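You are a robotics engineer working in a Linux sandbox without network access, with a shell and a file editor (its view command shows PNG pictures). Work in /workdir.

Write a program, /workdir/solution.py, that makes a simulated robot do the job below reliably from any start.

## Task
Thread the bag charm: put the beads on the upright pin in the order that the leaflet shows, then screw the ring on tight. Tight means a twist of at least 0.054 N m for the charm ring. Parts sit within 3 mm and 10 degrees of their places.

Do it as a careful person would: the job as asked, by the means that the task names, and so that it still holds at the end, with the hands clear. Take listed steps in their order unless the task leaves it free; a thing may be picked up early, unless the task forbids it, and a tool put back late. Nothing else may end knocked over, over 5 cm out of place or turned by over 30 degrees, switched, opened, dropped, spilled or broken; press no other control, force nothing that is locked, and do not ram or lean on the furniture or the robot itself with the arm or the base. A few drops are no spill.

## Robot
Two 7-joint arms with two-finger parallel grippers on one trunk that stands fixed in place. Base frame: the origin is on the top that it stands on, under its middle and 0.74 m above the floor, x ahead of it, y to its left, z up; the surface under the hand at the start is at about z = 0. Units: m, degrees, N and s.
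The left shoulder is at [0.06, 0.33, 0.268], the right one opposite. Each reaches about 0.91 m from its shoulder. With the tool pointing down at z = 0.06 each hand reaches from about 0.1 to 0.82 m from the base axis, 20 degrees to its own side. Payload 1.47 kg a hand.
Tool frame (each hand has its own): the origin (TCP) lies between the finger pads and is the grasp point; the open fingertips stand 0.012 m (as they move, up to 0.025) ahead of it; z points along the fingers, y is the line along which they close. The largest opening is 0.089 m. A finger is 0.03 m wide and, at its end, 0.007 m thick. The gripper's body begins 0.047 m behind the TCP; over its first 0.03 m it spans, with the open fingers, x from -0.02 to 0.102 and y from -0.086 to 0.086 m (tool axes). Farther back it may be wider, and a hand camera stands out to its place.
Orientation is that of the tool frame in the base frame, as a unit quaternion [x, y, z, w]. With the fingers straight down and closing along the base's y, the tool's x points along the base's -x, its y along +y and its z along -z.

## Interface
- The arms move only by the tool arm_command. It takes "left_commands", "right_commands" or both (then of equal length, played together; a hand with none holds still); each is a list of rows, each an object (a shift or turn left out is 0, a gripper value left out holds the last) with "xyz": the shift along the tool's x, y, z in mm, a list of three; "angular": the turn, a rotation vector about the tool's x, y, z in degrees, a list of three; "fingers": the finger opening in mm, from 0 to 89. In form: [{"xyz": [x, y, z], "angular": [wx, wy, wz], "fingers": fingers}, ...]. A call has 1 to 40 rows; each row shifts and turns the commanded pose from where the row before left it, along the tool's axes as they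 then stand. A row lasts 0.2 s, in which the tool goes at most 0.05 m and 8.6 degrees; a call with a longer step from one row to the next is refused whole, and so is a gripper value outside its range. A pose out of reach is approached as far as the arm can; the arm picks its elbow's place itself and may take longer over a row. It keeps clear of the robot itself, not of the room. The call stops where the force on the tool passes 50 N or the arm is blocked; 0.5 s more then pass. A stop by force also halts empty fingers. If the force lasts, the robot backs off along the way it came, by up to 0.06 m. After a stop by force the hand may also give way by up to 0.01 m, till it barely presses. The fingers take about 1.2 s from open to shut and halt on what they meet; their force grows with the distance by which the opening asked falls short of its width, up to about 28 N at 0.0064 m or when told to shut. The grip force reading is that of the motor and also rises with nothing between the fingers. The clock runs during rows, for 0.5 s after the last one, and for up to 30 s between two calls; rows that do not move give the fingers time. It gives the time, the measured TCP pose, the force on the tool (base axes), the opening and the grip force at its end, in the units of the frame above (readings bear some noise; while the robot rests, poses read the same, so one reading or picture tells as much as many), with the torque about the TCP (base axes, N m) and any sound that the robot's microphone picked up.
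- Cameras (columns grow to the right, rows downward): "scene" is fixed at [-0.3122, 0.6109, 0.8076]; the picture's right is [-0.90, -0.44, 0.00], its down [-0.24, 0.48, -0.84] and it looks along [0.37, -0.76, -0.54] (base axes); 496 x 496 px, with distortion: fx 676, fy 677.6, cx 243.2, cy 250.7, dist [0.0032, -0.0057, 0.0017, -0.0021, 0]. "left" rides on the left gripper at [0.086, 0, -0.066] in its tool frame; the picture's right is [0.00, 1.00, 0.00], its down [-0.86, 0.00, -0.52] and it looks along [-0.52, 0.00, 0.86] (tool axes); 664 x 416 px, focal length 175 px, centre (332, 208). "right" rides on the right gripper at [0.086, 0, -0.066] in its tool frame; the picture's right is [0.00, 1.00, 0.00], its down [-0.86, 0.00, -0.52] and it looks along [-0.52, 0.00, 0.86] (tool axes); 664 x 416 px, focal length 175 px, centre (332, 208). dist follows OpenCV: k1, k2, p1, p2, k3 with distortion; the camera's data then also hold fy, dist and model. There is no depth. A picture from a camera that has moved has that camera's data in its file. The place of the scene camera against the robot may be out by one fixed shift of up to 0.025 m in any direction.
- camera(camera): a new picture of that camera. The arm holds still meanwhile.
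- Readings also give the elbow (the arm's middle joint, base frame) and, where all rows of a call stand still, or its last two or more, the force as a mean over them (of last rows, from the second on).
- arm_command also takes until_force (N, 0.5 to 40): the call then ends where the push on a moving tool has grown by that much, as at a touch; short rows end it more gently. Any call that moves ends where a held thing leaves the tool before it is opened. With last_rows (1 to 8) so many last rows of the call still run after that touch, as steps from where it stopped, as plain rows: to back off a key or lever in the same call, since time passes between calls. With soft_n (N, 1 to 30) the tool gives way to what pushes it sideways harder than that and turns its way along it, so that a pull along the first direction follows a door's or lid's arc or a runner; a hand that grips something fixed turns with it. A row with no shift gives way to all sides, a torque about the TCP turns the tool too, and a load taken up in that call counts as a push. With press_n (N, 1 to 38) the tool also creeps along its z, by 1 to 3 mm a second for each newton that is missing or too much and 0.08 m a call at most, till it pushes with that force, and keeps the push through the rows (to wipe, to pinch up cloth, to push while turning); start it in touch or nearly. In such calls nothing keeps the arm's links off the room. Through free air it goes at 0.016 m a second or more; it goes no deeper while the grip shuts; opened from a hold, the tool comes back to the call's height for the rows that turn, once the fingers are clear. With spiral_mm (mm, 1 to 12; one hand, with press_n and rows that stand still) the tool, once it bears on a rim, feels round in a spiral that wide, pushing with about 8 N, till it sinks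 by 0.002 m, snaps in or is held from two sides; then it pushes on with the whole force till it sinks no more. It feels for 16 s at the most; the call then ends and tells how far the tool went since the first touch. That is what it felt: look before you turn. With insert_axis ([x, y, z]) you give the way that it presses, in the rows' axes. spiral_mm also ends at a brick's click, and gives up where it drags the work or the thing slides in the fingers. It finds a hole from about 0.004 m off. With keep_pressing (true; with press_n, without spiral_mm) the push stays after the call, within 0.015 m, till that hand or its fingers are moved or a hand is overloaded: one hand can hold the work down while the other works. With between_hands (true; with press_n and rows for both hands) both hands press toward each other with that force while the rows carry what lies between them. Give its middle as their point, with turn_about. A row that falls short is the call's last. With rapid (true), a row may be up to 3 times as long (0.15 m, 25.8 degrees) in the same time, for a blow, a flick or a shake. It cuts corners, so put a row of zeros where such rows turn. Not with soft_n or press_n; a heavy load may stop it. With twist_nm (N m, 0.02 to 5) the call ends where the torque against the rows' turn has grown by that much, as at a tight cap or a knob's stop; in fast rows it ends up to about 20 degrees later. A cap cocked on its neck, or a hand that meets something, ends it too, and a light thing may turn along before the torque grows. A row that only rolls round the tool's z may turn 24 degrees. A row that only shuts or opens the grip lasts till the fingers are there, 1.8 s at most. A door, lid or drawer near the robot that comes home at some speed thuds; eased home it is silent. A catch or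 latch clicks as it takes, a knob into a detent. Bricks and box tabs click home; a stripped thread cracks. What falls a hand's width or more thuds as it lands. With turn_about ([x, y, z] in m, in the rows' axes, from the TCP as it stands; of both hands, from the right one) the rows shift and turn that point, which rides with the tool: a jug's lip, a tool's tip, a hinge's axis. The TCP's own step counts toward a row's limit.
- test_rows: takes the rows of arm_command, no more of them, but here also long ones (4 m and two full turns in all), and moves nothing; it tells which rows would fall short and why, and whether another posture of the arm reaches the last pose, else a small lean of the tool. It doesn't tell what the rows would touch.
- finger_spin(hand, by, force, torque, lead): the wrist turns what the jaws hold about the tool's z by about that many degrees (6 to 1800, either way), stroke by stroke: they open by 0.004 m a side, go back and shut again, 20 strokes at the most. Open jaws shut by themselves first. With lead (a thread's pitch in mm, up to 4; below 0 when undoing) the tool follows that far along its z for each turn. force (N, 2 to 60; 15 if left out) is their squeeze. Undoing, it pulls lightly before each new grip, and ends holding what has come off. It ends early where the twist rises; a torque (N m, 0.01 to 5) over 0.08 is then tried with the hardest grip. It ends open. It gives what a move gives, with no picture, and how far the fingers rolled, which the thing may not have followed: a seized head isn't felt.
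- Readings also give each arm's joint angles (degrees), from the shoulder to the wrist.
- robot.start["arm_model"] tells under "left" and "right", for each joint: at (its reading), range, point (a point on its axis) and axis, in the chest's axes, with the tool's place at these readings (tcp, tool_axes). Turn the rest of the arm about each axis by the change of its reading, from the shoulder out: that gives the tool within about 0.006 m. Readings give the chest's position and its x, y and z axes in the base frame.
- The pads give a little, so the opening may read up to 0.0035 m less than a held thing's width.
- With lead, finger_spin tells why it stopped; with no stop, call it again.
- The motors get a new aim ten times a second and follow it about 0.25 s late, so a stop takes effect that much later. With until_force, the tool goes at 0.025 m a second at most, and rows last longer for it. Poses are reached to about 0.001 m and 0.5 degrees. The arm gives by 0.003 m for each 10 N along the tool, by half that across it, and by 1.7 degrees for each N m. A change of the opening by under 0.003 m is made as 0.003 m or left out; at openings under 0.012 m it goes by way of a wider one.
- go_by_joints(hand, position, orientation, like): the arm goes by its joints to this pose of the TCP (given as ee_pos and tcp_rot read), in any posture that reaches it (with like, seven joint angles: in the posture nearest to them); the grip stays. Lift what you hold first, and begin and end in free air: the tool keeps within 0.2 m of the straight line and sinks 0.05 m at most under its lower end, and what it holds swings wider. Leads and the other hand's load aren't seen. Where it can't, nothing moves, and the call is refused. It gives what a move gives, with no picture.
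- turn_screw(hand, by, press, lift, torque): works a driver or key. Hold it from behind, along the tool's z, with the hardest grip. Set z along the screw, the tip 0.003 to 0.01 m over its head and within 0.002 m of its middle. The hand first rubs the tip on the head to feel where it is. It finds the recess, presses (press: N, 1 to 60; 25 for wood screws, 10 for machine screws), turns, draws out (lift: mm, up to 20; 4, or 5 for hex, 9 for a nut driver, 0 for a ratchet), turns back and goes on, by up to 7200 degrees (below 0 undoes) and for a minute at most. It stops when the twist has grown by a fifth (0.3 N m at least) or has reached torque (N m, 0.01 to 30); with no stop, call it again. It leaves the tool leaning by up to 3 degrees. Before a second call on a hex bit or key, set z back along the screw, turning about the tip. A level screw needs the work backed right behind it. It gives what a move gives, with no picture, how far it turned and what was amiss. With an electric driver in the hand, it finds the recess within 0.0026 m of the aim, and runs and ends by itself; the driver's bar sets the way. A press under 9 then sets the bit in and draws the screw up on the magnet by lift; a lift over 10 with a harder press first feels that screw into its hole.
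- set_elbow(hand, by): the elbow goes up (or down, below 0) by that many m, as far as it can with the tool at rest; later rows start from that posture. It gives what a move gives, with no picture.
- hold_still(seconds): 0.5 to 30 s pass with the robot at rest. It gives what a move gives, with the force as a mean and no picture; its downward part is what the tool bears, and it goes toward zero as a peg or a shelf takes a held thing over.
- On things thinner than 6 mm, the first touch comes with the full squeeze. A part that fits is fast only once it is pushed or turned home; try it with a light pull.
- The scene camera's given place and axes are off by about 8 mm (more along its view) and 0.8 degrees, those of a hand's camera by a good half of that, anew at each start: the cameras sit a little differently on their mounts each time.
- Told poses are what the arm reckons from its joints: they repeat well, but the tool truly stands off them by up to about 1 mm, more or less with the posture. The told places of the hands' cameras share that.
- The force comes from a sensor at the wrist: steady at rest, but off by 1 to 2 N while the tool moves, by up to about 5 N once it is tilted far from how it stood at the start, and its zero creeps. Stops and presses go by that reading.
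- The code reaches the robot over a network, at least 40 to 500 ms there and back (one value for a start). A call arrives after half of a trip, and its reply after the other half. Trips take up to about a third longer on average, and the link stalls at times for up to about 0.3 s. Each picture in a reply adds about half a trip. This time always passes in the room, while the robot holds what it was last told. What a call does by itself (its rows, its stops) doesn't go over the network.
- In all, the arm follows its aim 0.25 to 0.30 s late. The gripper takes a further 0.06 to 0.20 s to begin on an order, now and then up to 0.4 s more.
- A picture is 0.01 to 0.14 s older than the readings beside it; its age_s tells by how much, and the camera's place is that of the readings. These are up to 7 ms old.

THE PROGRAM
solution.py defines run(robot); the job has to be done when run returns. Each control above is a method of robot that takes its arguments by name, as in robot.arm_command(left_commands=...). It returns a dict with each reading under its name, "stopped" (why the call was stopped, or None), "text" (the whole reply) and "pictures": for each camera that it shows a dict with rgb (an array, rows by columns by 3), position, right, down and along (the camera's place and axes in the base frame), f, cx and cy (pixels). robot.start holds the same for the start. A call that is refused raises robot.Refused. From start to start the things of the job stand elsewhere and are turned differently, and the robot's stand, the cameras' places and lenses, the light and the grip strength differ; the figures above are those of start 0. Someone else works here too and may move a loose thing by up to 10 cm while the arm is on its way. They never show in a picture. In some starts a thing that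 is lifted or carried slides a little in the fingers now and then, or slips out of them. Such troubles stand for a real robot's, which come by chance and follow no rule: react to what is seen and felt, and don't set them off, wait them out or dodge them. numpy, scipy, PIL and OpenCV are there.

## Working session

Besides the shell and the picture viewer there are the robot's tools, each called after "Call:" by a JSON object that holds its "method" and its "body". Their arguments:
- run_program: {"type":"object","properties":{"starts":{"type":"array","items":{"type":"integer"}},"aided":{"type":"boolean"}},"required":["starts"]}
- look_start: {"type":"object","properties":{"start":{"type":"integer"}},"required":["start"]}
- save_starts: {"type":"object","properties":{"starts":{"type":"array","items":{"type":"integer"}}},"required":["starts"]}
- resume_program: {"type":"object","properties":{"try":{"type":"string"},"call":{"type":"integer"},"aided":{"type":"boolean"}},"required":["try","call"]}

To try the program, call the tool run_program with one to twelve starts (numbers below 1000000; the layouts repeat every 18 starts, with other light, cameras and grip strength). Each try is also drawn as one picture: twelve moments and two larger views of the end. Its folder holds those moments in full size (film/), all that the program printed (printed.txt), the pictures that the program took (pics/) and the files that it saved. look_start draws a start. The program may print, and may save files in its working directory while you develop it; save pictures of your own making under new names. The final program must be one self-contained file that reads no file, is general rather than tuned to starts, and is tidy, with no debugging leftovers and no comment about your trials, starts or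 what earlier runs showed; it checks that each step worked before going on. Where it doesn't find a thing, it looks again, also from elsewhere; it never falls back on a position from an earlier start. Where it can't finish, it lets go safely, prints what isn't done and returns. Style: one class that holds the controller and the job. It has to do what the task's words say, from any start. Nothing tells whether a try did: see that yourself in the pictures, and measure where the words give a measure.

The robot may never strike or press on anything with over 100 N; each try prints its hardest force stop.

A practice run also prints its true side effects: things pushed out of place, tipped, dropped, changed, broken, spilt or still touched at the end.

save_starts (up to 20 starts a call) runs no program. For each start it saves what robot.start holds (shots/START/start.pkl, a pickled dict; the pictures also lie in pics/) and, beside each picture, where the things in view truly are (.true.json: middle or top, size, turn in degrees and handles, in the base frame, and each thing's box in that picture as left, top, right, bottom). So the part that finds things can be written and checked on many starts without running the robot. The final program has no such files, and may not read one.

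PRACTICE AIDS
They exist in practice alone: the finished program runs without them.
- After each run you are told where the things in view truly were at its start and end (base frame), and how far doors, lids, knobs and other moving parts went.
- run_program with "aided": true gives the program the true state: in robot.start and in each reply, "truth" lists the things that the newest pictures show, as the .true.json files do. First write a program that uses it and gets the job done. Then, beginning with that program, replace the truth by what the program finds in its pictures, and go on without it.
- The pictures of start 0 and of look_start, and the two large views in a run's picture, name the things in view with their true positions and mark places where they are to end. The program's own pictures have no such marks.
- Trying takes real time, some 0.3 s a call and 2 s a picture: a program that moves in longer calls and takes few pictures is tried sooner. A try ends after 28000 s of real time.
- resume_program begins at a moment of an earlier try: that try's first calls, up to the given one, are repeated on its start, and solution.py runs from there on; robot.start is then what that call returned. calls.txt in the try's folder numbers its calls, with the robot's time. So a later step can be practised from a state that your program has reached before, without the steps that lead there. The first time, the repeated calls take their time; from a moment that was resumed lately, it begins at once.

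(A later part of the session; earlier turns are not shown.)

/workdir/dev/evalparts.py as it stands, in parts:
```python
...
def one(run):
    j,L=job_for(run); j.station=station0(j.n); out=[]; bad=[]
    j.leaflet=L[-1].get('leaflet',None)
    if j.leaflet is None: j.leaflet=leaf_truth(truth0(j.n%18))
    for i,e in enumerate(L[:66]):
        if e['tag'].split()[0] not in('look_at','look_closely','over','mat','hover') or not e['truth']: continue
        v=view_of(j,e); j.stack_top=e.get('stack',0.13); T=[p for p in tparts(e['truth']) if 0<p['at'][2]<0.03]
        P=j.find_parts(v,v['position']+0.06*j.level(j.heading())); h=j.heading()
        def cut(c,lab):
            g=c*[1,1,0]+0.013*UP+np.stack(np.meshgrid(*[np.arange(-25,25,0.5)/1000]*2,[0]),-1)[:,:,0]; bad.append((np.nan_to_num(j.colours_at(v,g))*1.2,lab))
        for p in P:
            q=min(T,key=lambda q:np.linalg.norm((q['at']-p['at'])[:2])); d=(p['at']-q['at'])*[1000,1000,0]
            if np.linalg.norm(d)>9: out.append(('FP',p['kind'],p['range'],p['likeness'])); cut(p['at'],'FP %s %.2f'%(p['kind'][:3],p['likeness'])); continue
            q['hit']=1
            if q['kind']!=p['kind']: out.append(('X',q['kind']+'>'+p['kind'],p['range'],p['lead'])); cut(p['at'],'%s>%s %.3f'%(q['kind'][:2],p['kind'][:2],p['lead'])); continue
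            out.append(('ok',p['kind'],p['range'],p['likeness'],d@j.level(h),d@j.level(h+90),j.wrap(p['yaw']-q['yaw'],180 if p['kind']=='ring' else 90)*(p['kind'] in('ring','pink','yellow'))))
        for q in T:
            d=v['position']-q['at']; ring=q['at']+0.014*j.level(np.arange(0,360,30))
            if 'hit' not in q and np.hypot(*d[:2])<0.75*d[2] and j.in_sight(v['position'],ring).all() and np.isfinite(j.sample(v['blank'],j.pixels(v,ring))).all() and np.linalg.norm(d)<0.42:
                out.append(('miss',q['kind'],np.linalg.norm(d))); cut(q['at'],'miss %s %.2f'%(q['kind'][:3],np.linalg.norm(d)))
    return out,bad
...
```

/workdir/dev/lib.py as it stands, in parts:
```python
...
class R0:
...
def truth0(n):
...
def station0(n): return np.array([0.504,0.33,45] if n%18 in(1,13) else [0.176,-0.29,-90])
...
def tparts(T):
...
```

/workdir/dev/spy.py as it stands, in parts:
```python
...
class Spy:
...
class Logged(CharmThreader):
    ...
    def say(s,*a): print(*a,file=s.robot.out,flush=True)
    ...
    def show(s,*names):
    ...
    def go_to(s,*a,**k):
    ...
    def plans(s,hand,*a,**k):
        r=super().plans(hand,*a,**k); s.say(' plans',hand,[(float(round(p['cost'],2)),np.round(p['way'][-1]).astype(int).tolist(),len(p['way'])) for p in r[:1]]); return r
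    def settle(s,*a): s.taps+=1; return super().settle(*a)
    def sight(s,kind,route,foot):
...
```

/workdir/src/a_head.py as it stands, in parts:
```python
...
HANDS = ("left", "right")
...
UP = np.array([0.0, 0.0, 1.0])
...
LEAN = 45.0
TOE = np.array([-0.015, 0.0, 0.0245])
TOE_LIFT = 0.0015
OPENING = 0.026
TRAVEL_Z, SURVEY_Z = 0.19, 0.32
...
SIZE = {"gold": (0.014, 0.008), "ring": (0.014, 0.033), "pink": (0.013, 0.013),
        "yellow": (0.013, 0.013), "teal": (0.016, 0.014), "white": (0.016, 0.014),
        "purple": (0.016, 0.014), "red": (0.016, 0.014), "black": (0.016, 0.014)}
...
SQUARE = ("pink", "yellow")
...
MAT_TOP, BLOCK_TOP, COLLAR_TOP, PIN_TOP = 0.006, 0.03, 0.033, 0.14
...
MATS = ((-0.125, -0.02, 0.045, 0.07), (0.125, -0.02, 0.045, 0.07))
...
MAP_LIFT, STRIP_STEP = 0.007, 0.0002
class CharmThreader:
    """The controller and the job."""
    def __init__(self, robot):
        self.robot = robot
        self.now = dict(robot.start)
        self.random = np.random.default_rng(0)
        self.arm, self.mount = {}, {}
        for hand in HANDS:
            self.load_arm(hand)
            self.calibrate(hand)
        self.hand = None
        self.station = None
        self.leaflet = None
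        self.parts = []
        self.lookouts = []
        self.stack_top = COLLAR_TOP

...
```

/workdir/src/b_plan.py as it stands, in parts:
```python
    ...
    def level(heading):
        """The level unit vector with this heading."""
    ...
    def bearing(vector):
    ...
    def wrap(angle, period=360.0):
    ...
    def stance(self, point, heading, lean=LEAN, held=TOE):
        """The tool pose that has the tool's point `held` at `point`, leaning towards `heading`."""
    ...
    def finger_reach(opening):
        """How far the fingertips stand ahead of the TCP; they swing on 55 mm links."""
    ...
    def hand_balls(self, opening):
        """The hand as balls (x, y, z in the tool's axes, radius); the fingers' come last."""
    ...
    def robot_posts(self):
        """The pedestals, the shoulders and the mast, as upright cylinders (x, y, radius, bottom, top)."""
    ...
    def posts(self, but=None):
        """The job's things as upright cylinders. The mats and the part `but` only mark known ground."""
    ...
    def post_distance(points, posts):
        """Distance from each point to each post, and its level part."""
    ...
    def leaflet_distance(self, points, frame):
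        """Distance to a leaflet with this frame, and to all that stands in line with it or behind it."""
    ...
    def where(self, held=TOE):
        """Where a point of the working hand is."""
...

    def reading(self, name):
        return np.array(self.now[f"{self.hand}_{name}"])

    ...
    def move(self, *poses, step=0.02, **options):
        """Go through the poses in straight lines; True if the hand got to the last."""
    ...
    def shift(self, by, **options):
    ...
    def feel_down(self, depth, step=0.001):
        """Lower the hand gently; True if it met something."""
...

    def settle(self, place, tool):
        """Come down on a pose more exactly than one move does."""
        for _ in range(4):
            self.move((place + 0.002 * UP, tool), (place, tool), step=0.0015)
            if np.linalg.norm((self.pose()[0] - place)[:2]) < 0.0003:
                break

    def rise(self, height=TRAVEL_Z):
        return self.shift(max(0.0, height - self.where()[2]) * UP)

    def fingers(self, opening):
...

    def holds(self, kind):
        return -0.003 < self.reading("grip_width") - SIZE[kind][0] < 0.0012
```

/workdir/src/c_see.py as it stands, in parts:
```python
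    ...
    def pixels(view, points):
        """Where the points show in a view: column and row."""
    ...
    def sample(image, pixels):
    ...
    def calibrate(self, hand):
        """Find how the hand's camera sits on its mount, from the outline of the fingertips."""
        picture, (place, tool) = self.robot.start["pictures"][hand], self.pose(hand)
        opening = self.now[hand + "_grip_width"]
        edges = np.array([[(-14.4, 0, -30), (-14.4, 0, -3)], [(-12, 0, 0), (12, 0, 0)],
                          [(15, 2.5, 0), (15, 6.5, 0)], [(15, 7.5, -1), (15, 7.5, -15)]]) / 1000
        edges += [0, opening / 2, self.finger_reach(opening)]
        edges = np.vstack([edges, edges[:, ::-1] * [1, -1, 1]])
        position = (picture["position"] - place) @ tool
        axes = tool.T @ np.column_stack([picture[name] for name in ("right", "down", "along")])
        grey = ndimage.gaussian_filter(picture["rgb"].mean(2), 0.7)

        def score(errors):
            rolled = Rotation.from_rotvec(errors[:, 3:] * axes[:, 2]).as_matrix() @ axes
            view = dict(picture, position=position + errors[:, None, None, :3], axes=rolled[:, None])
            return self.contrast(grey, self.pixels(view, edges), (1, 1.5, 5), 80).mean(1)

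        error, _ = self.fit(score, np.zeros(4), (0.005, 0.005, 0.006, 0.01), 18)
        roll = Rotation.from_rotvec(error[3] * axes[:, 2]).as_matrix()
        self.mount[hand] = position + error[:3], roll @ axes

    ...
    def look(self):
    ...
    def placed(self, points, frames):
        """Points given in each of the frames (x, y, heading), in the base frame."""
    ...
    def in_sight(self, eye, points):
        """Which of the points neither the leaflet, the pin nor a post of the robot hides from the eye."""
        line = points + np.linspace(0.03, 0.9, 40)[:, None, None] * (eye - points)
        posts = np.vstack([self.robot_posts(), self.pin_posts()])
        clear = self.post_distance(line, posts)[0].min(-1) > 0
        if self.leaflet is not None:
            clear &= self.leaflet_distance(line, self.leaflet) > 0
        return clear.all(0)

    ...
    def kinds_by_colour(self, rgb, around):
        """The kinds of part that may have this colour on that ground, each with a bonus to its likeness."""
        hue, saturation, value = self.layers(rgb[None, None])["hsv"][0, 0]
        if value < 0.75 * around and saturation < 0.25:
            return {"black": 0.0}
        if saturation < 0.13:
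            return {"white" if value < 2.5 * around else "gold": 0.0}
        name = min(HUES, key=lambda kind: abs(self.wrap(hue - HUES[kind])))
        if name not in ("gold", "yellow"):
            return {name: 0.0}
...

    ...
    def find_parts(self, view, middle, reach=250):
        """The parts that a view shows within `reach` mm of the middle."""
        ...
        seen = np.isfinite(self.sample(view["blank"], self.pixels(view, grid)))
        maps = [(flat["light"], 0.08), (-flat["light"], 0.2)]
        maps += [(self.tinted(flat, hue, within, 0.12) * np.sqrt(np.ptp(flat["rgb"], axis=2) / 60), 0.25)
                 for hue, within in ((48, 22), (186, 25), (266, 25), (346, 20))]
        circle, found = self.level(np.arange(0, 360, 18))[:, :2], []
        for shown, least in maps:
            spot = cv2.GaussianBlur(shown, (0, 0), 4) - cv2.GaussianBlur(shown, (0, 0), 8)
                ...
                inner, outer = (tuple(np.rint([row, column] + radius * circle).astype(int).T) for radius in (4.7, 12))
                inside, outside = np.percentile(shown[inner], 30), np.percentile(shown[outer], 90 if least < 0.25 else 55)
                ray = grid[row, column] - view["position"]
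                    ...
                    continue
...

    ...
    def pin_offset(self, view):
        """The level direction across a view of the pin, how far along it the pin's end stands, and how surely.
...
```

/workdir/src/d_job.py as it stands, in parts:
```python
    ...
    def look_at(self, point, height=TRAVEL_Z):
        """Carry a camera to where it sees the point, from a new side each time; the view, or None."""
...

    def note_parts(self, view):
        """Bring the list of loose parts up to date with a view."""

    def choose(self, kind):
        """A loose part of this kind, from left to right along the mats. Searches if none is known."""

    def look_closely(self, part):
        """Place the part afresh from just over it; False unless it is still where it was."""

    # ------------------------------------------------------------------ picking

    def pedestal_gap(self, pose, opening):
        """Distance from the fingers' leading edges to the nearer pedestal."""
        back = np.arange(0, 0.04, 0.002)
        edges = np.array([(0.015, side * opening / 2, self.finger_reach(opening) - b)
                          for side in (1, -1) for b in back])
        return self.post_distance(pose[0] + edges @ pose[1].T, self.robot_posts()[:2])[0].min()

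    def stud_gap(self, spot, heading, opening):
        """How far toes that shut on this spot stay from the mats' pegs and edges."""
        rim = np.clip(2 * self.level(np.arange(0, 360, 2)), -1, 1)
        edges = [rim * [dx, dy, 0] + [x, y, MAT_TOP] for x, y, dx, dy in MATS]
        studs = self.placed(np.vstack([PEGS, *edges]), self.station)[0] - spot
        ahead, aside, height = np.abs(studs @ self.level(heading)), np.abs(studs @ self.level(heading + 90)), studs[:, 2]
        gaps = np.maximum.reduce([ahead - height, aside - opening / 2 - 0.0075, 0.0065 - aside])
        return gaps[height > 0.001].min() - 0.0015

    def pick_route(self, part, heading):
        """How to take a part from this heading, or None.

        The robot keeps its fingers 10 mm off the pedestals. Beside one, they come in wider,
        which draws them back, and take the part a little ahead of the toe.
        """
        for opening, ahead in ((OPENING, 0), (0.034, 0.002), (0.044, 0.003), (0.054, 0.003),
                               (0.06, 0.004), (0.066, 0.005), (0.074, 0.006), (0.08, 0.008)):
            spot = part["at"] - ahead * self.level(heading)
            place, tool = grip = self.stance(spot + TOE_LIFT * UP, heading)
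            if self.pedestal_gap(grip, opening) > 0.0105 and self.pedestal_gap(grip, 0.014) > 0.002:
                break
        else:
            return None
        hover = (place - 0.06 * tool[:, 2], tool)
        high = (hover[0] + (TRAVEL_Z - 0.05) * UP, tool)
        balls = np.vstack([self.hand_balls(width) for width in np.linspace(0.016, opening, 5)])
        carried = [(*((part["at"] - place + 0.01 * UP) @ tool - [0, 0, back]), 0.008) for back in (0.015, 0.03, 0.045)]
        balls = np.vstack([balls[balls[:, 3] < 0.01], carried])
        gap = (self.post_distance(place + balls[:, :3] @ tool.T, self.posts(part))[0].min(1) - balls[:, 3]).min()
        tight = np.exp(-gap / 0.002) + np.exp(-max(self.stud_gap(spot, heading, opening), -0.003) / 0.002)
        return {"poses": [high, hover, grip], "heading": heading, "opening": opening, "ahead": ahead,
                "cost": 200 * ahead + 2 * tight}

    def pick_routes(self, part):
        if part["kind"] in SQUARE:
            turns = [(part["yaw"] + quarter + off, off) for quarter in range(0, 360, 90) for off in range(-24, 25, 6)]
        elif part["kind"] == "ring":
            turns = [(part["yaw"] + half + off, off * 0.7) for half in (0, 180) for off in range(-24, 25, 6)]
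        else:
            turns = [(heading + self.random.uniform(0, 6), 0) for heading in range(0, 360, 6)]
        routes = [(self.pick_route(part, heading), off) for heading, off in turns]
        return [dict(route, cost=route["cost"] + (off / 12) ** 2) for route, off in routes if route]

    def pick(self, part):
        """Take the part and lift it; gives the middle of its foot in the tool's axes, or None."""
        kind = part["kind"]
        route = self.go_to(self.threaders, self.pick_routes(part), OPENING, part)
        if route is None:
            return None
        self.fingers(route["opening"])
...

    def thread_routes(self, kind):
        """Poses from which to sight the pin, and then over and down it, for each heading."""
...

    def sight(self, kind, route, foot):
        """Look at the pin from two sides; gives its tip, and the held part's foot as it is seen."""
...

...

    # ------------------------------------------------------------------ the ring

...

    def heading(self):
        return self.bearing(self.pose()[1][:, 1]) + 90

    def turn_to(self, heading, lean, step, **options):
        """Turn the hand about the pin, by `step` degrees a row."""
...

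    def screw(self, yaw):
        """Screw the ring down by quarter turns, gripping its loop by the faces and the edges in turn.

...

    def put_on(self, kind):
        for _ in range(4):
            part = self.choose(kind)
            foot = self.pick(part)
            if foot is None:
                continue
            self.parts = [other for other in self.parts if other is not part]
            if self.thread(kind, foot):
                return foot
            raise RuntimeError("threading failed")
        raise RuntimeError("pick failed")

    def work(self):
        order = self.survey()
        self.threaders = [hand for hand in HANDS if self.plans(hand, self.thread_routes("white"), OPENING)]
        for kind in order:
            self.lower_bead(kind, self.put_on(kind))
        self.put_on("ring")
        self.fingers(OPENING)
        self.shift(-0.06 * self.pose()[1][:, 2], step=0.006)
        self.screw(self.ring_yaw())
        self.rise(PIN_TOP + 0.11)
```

View /workdir/pics/m.png

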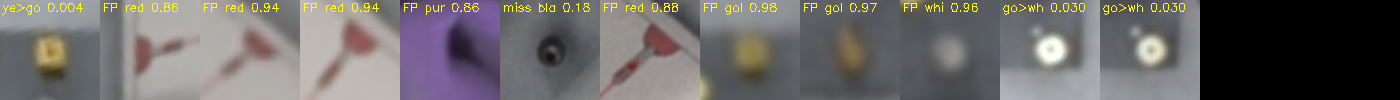

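```bash
cd /workdir && python - <<'E'
s=open('src/c_see.py').read()
s=s.replace('''[[(-14.4, 0, -30), (-14.4, 0, -3)], [(-12, 0, 0), (12, 0, 0)],
                          [(15, 2.5, 0), (15, 6.5, 0)], [(15, 7.5, -1), (15, 7.5, -15)]]''','''[[(-15.4, 0, -30), (-15.4, 0, -3)], [(-13, 0, 0), (11, 0, 0)],
                          [(14, 2.5, 0), (14, 6.5, 0)], [(14, 7.5, -1), (14, 7.5, -15)]]''')
s=s.replace("np.linspace(0.03, 0.9, 40)","np.linspace(0.0, 0.9, 40)").replace("self.leaflet_distance(line, self.leaflet) > 0\n","self.leaflet_distance(line, self.leaflet) > 0.004\n")
s=s.replace('''"white" if value < 2.5 * around else "gold"''','''"white" if value < min(2.5 * around, 205) else "gold"''')
s=s.replace('''inside, outside = np.percentile(shown[inner], 30), np.percentile(shown[outer], 90 if least < 0.25 else 55)''','''inside, outside = np.percentile(shown[inner], 30), np.percentile(shown[outer], closed)''')
s=s.replace('''[(flat["light"], 0.08), (-flat["light"], 0.2)]''','''[(flat["light"], 0.08, 90), (-flat["light"] - flat["hsv"][..., 1], 0.2, 90)]''').replace("/ 60), 0.25)","/ 60), 0.25, 55)").replace("for shown, least in maps","for shown, least, closed in maps")
open('src/c_see.py','w').write(s)

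s=open('src/d_job.py').read()
a=s.index('    def note_parts'); b=s.index('    def stud_gap')
s=s[:a]+'''    def note_parts(self, view):
        """Bring the list of loose parts up to date with a view; gives those that it shows."""
        eye, shown = view["position"], []
        for seen in self.find_parts(view, eye + 0.06 * self.level(self.heading())):
            near = [part for part in self.parts if np.linalg.norm(part["at"] - seen["at"]) < 0.015]
            if not near:
                near = [dict(seen, votes={}, tried=[])]
                self.parts += near
            part = near[0]
            part["votes"][seen["kind"]] = part["votes"].get(seen["kind"], 0) + (seen["lead"] + 0.003) / seen["range"] ** 4
            part["kind"] = max(part["votes"], key=part["votes"].get)
            moved = np.linalg.norm(part["at"] - seen["at"]) > 0.025 * seen["range"]
            if part["kind"] == seen["kind"] and (moved or seen["range"] < part["range"] + 0.02):
                part.update(seen)
            shown.append(part)
        self.parts = [part for part in self.parts if any(part is each for each in shown) or not self.plain_to_see(view, part)]
        return shown

    def plain_to_see(self, view, part):
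        """True if the view is near enough to the part's place, and free enough, to show it for sure."""
        around = part["at"] + MAP_LIFT * UP + 0.018 * self.level(np.arange(0, 360, 30))
        offset = view["position"] - part["at"]
        return (np.linalg.norm(offset) < min(0.4, 1.2 * offset[2]) and self.in_sight(view["position"], around).all()
                and np.isfinite(self.sample(view["blank"], self.pixels(view, around))).all())

    def choose(self, kind):
        """A loose part of this kind, from left to right along the mats. Searches if none is known."""
        mats = [(x, y, MAT_TOP) for x, y, _, _ in MATS]
        spots = self.placed(np.array(2 * mats + [(x, y, MAT_TOP) for x in (0, -0.25, 0.25) for y in (0.04, -0.16)]), self.station)[0]
        for spot, height in zip(spots, [TRAVEL_Z] * 2 + [0.1] * 2 + [TRAVEL_Z] * 6):
            if any(part["kind"] == kind for part in self.parts):
                break
            for view in filter(None, [self.look_at(spot, height)]):
                self.note_parts(view)
        parts = [part for part in self.parts if part["kind"] == kind]
        if not parts:
            raise RuntimeError(f"no {kind} part is to be seen")
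        return min(parts, key=lambda part: len(part["tried"]) // 3 + part["at"] @ self.level(self.station[2]))

    # ------------------------------------------------------------------ picking

    def pedestal_gap(self, pose, opening):
        """Distance from the fingers' leading edges to the nearer pedestal."""
        aside, back = np.meshgrid(np.outer([1, -1], opening / 2 + np.array([0, 0.007])), np.arange(0, 0.04, 0.002))
        edges = np.column_stack([np.full(back.size, 0.015), aside.ravel(), self.finger_reach(opening) - back.ravel()])
        return self.post_distance(pose[0] + edges @ pose[1].T, self.robot_posts()[:2])[0].min()

'''+s[b:]
a=s.index('    def pick_route(self'); b=s.index('    def thread_routes')
s=s[:a]+'''    def pick_route(self, part, heading):
        """How to take a part from this heading, or None.

        The robot moves its fingers no nearer than 10 mm to a pedestal. Beside one, they come
        in wide, shut past it, and take the part a little ahead of the toe.
        """
        period = 90 if part["kind"] in SQUARE else 180 if part["kind"] == "ring" else 1
        askew = abs(self.wrap(heading - part["yaw"], period))
        for ahead in np.arange(0, 0.0056, 0.0005):
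            spot, lift = part["at"] - ahead * self.level(heading), TOE_LIFT - ahead / 6
            place, tool = grip = self.stance(spot + lift * UP, heading)
            passing = min(self.pedestal_gap(grip, width) for width in (0.014, 0.028, 0.042))
            if passing > 0.0045 - ahead / 2:
                break
        openings = [width for width in np.linspace(OPENING, 0.088, 13) if self.pedestal_gap(grip, width) > 0.0115]
        if passing < 0.0012 or not openings or askew > 30:
            return None
        hover = (place - 0.06 * tool[:, 2], tool)
        high = (hover[0] + (TRAVEL_Z - 0.05) * UP, tool)
        balls = np.vstack([self.hand_balls(width) for width in np.linspace(0.016, openings[0], 7)])
        carried = [(*((part["at"] - place + 0.01 * UP) @ tool - [0, 0, back]), 0.008) for back in (0.015, 0.03, 0.045)]
        balls = np.vstack([balls[balls[:, 3] < 0.01], carried])
        gap = (self.post_distance(place + balls[:, :3] @ tool.T, self.posts(part))[0].min(1) - balls[:, 3]).min()
        studs = max(self.stud_gap(spot, heading, min(openings[0], 0.05)), -0.003)
        return {"poses": [high, hover, grip], "heading": heading, "opening": openings[0], "ahead": ahead, "lift": lift,
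                "cost": (ahead / 0.004) ** 2 + (askew / 14) ** 2 + 2 * np.exp(-gap / 0.002) + 2 * np.exp(-studs / 0.002)
                + 8 * (openings[0] - OPENING) + 3 * sum(abs(self.wrap(heading - each)) < 12 for each in part["tried"])}

    def pick_routes(self, part):
        routes = filter(None, (self.pick_route(part, part["yaw"] + turn) for turn in range(0, 360, 5)))
        return list(routes)

    def reach_down(self, part, route):
        """Bring the toes from over a part's place to just over the ground there; True if they got there."""
        (_, hover, (place, tool)), opening = route["poses"], self.reading("grip_width")
        self.move(hover, (place - 0.03 * tool[:, 2], tool))
        self.move((place, tool), step=0.003, until_force=4)
        if np.linalg.norm(self.pose()[0] - place) > 0.004:
            return False
        self.feel_down(0.014)
        drawn_back = (TOE[2] - self.finger_reach(opening)) * np.cos(np.radians(LEAN))
        raised = self.where()[2] + drawn_back - part["at"][2]
        goal = place + (raised if abs(raised) < 0.002 else 0.0) * UP
        goal[2] = max(goal[2], self.pose()[0][2] + 0.0005)
        return self.settle(goal, tool, -tool[:, 2]) < 0.0015

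    def back_out(self):
        self.shift(0.005 * UP - 0.005 * self.level(self.heading()), step=0.002)
        self.shift(-0.055 * self.pose()[1][:, 2], step=0.008)
        self.rise()

    def pick(self, part):
        """Take the part and lift it; True if it is in the hand."""
        planned = self.go_to(self.threaders, self.pick_routes(part), OPENING, part)
        if planned is None:
            part["tried"].append(np.nan)
            self.note_parts(self.look_at(part["at"], 0.1) or self.look())
            return False
        kind, expected = part["kind"], part["at"]
        self.fingers(planned["opening"])
        self.move(planned["poses"][1])
        there = any(part is each for each in self.note_parts(self.look())) and part["kind"] == kind
        route = self.pick_route(part, planned["heading"])
        if not there or np.linalg.norm(part["at"] - expected) > 0.01 or not route or route["cost"] > planned["cost"] + 1:
            self.rise()
            return False
        part["tried"].append(route["heading"])
        self.fingers(route["opening"])
        if self.reach_down(part, route):
            self.fingers(0)
            foot = (route["ahead"] * self.level(route["heading"]) - route["lift"] * UP) @ self.pose()[1]
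            self.held = dict(part, foot=TOE + foot)
            if not self.holds():
                self.fingers(route["opening"])
        self.back_out()
        if self.holds():
            self.parts = [other for other in self.parts if other is not part]
        return self.holds()

    def put_back(self):
        """Set the held part down where it was taken."""
        part = dict(self.held, tried=[])
        self.parts.append(part)
        route = self.go_to([self.hand], self.pick_routes(part), OPENING, part)
        if route is not None:
            self.reach_down(part, route)
        self.feel_down(max(0.0, self.where()[2] - MAT_TOP), step=0.003)
        self.fingers(OPENING)
        part["tried"], self.held = self.held["tried"], None
        self.back_out()

    # ------------------------------------------------------------------ threading

'''+s[b:]
a=s.index('    def sight(self'); b=s.index('    # ------------------------------------------------------------------ the ring')
s=s[:a]+'''    def sight(self, route):
        """Look at the pin from two sides and place the held part afresh; gives the pin's tip."""
        aheads, roundness, lines = STRIP_STEP * np.arange(-50, 61), 0.0, []
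        for pose in route["poses"][1:3]:
            self.move(pose)
            view = self.look()
            roundness += self.roundness(view, aheads)
            lines.append(self.pin_offset(view))
        forward = self.level(route["heading"]) @ self.pose()[1]
        slides = aheads - (self.held["foot"] - TOE) @ forward
        self.held["foot"] += slides[np.argmax(roundness * np.exp(-(slides / 0.012) ** 2))] * forward
        across, offsets, _ = zip(*lines)
        return self.pin + np.linalg.lstsq(across, offsets, rcond=None)[0]

    def caught(self):
        """Tug the held part forth and back; True if the pin holds it both ways."""
        start, ends = self.pose(), []
        for way in (1, -1):
            self.move((start[0] + way * 0.008 * self.level(self.heading()), start[1]), step=0.0006, until_force=2.5)
            if not self.now["stopped"]:
                return False
            ends.append(self.pose()[0])
        return self.move((np.mean(ends, 0), start[1]), step=0.001)

    def thread(self):
        """Put the held part over the pin's tip; True once it is on."""
        route = self.go_to([self.hand], self.thread_routes(self.held["kind"]), OPENING)
        if route is None or not self.holds():
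            return False
        tip, heading, foot = self.sight(route), route["heading"], self.held["foot"]
        ring = self.held["kind"] == "ring"
        self.rise(PIN_TOP + 0.02)
        self.move(self.stance(tip + 0.015 * UP, heading, held=foot))
        for aim in np.vstack([tip, tip + 0.0017 * self.level(heading + np.array([0, 180, 60, 240, 120, 300]))]):
            if not self.holds():
                break
            self.settle(*self.stance(aim + 0.005 * UP, heading, held=foot), UP)
            self.feel_down(0.014)
            if self.where(foot)[2] < PIN_TOP - (0.002 if ring else 0.005):
                if self.caught() and self.holds():
                    return True
                break
            self.shift(0.005 * UP)
        self.rise()
        return False

    def lower_bead(self):
        """Carry the bead down the pin and let it go on the stack."""
        self.feel_down(max(0.0, self.where(self.held["foot"])[2] - self.stack_top - 0.005), step=0.004)
        self.feel_down(0.01)
        self.fingers(OPENING)
        self.stack_top, self.held = self.stack_top + SIZE[self.held["kind"]][1], None
        self.shift(0.01 * UP, step=0.004)
        self.rise()

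'''+s[b:]
s=s.replace('''    def heading(self):
        return self.bearing(self.pose()[1][:, 1]) + 90

''','')
s=s.replace('''    def screw(self, yaw):''','''    def square_ring(self):
        """Leave the ring on the pin and pinch its loop, which turns it to a known heading; gives that."""
        self.fingers(OPENING)
        self.held = None
        self.shift(0.012 * UP, step=0.003)
        width = self.fingers(0)
        self.fingers(OPENING)
        if not 0.002 < width < 0.008:
            raise RuntimeError("the ring does not stand on the pin")
        return self.heading()

    def screw(self, yaw):''')
a=s.index('    def put_on(self')
s=s[:a]+'''    def put_on(self, kind):
        """Fetch a part of this kind and bring it onto the pin, still held."""
        for _ in range(12):
            if not self.pick(self.choose(kind)):
                continue
            for _ in range(3):
                if self.holds() and self.thread():
                    return
            if self.holds():
                self.put_back()
            self.fingers(OPENING)
        raise RuntimeError(f"the {kind} part could not be put on the pin")

    def work(self):
        order = self.survey()
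        self.threaders = [hand for hand in HANDS if self.plans(hand, self.thread_routes("white"), OPENING)]
        for kind in order:
            self.put_on(kind)
            self.lower_bead()
        self.put_on("ring")
        self.screw(self.square_ring())
        self.rise(PIN_TOP + 0.11)
'''
open('src/d_job.py','w').write(s)

s=open('src/b_plan.py').read()
a=s.index('    def settle(self'); b=s.index('    def rise')
s=s[:a]+'''    def settle(self, place, tool, side):
        """Come onto a pose from one side, more exactly than one move does; gives the level error."""
        for _ in range(3):
            self.move((place + 0.002 * side, tool), (place, tool), step=0.0015)
            error = np.linalg.norm((self.pose()[0] - place)[:2])
            if error < 0.0005:
                break
        return error

'''+s[b:]
a=s.index('    def holds(self')
s=s[:a]+'''    def holds(self):
        """True while the fingers are shut on the part that they took."""
        return self.held is not None and -0.003 < self.reading("grip_width") - SIZE[self.held["kind"]][0] < 0.0012
'''
s=s.replace('''    def reading(self, name):''','''    def heading(self):
        return self.bearing(self.pose()[1][:, 1]) + 90

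    def reading(self, name):''')
open('src/b_plan.py','w').write(s)
s=open('src/a_head.py').read()
s=s.replace("        self.hand = None\n","        self.hand = None\n        self.held = None\n        self.threaders = HANDS\n")
open('src/a_head.py','w').write(s)

s=open('dev/spy.py').read()
a=s.index('    def settle')
s=s[:a]+'''    def settle(s,*a): s.taps=getattr(s,'taps',0)+1; return super().settle(*a)
    def name(s): return 'charm ring' if s.tag=='ring' else s.tag+' '
    def sight(s,route):
        f=s.held['foot'].copy(); tip=super().sight(route); s.say('SIGHT',(tip-s.pin)*1000,(s.held['foot']-f)*1000,s.where(s.held['foot'])); s.show(s.name(),'charm pin')
        d=(s.held['foot']-f)[0]*1414
        if abs(d)>2: print('[slid %.1f]'%d,end=' ')
        return tip
    def thread(s):
        s.taps=0; r=super().thread(); print(s.tag,s.hand[0],s.taps,'' if r else 'FAIL w%.1f'%(s.reading('grip_width')*1000),end='; '); return r
    def choose(s,kind):
        s.say('==',kind); s.tag=kind; n=len(s.log); p=super().choose(kind); s.say(' CHOSE',p['at'],p['yaw'],{k:round(float(v),1) for k,v in p['votes'].items()})
        if len(s.log)>n: print('[search %s %d]'%(kind,len(s.log)-n),end=' ')
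        return p
    def note_parts(s,v):
        r=super().note_parts(v); s.say('  parts',' '.join(p['kind'][:3]+('' if any(p is q for q in r) else '?') for p in s.parts)); s.show(s.name()); return r
    def pick(s,part):
        n=len(part['tried']); a=part['at']; r=super().pick(part)
        if not r: print('[nopick %s %s moved %.0f]'%(s.tag,'TRIED' if len(part['tried'])>n else '',1000*np.linalg.norm(part['at']-a)),end=' ')
        return r
    def survey(s):
        o=super().survey(); print(len(s.log)-1,'looks',o==['gold','teal','white','pink','purple','white','red','gold'] or o,len(s.parts),'parts'); return o
def run(robot):
    j=Logged(Spy(robot)); j.log.append(dict(tag='START',start=dict(robot.start)))
    try: j.work(); print('DONE',j.now['time'])
    except Exception: print(traceback.format_exc()[-200:])
    j.tag='end'; j.look(); j.show('charm ring')
    pickle.dump(j.log,open('log.pkl','wb'))
'''
open('dev/spy.py','w').write(s)
s=open('dev/evalparts.py').read().replace("'look_closely',","'look_closely','pick',"); open('dev/evalparts.py','w').write(s)
E
cat > dev/build.sh <<'E'
cd /workdir; cat src/[a-y]_*.py dev/spy.py > solution.py; python -c "import solution"
E
sh dev/build.sh; cat > /tmp/a.py <<'E'
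import sys; sys.path.insert(0,'/workdir/dev')
from lib import *
for n in range(18):
    if n in(1,13): continue
    j=CharmThreader(R0(n)); j.station=station0(n); P=tparts(truth0(n))
    P+=[dict(kind=k,at=np.array([0.156,y,0]),yaw=0) for k,y in(('black',-0.19),('yellow',-0.44))]
    j.parts=[dict(p,at=np.r_[p['at'][:2],0.006],tried=[]) for p in P]; out=[]
    for p in j.parts:
        if np.hypot(*(p['at'][:2]-[0.078,-0.33]))<0.092:
            t=time.time(); R=j.pick_routes(p); r=min(R,key=lambda r:r['cost'],default=None)
            out.append('%s d%.0f n%d '%(p['kind'],1000*np.hypot(*(p['at'][:2]-[0.078,-0.33])),len(R))+('h%.0f o%.0f a%.1f stud%.1f c%.1f'%(r['heading']%360,r['opening']*1000,r['ahead']*1000,1000*j.stud_gap(p['at']-r['ahead']*j.level(r['heading']),r['heading'],min(r['opening'],0.05)),r['cost']) if r else ''))
    print(n,out,'%.1fs'%(time.time()-t))
E
python /tmp/a.py
```

```text
0 ['teal d76 n5 h302 o72 a0.0 stud4.6 c0.6'] 0.4s
2 ['teal d79 n6 h306 o26 a0.0 stud8.2 c0.1'] 0.4s
3 ['teal d82 n12 h290 o26 a0.0 stud9.9 c0.1', 'white d91 n26 h2 o26 a0.0 stud4.7 c0.2'] 0.3s
4 ['teal d91 n26 h294 o26 a0.0 stud16.9 c0.0'] 0.4s
5 ['teal d78 n7 h284 o31 a0.0 stud7.6 c0.1'] 0.3s
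6 [] 0.7s
7 ['teal d82 n11 h315 o26 a0.0 stud11.5 c0.0'] 0.4s
8 ['teal d78 n6 h292 o31 a0.0 stud6.8 c0.1'] 0.4s
9 ['teal d85 n15 h286 o26 a0.0 stud12.6 c0.1'] 0.4s
10 ['teal d85 n15 h293 o26 a0.0 stud12.6 c0.0'] 0.4s
11 ['teal d75 n4 h112 o88 a4.5 stud7.2 c11.9', 'white d89 n23 h294 o26 a0.0 stud6.7 c0.1'] 0.3s
12 ['teal d79 n6 h297 o26 a0.0 stud7.0 c0.1', 'white d90 n24 h342 o26 a0.0 stud4.6 c0.3'] 0.4s
14 ['teal d74 n4 h126 o88 a4.5 stud7.7 c17.4'] 0.5s
15 ['teal d79 n6 h302 o26 a0.0 stud8.0 c0.1', 'white d89 n22 h334 o26 a0.0 stud2.9 c0.9'] 0.4s
16 ['teal d75 n4 h295 o78 a0.0 stud4.3 c3.0'] 0.4s
17 ['teal d91 n26 h295 o26 a0.0 stud15.5 c0.0', 'white d86 n16 h339 o26 a0.0 stud6.9 c0.1'] 0.3s
```

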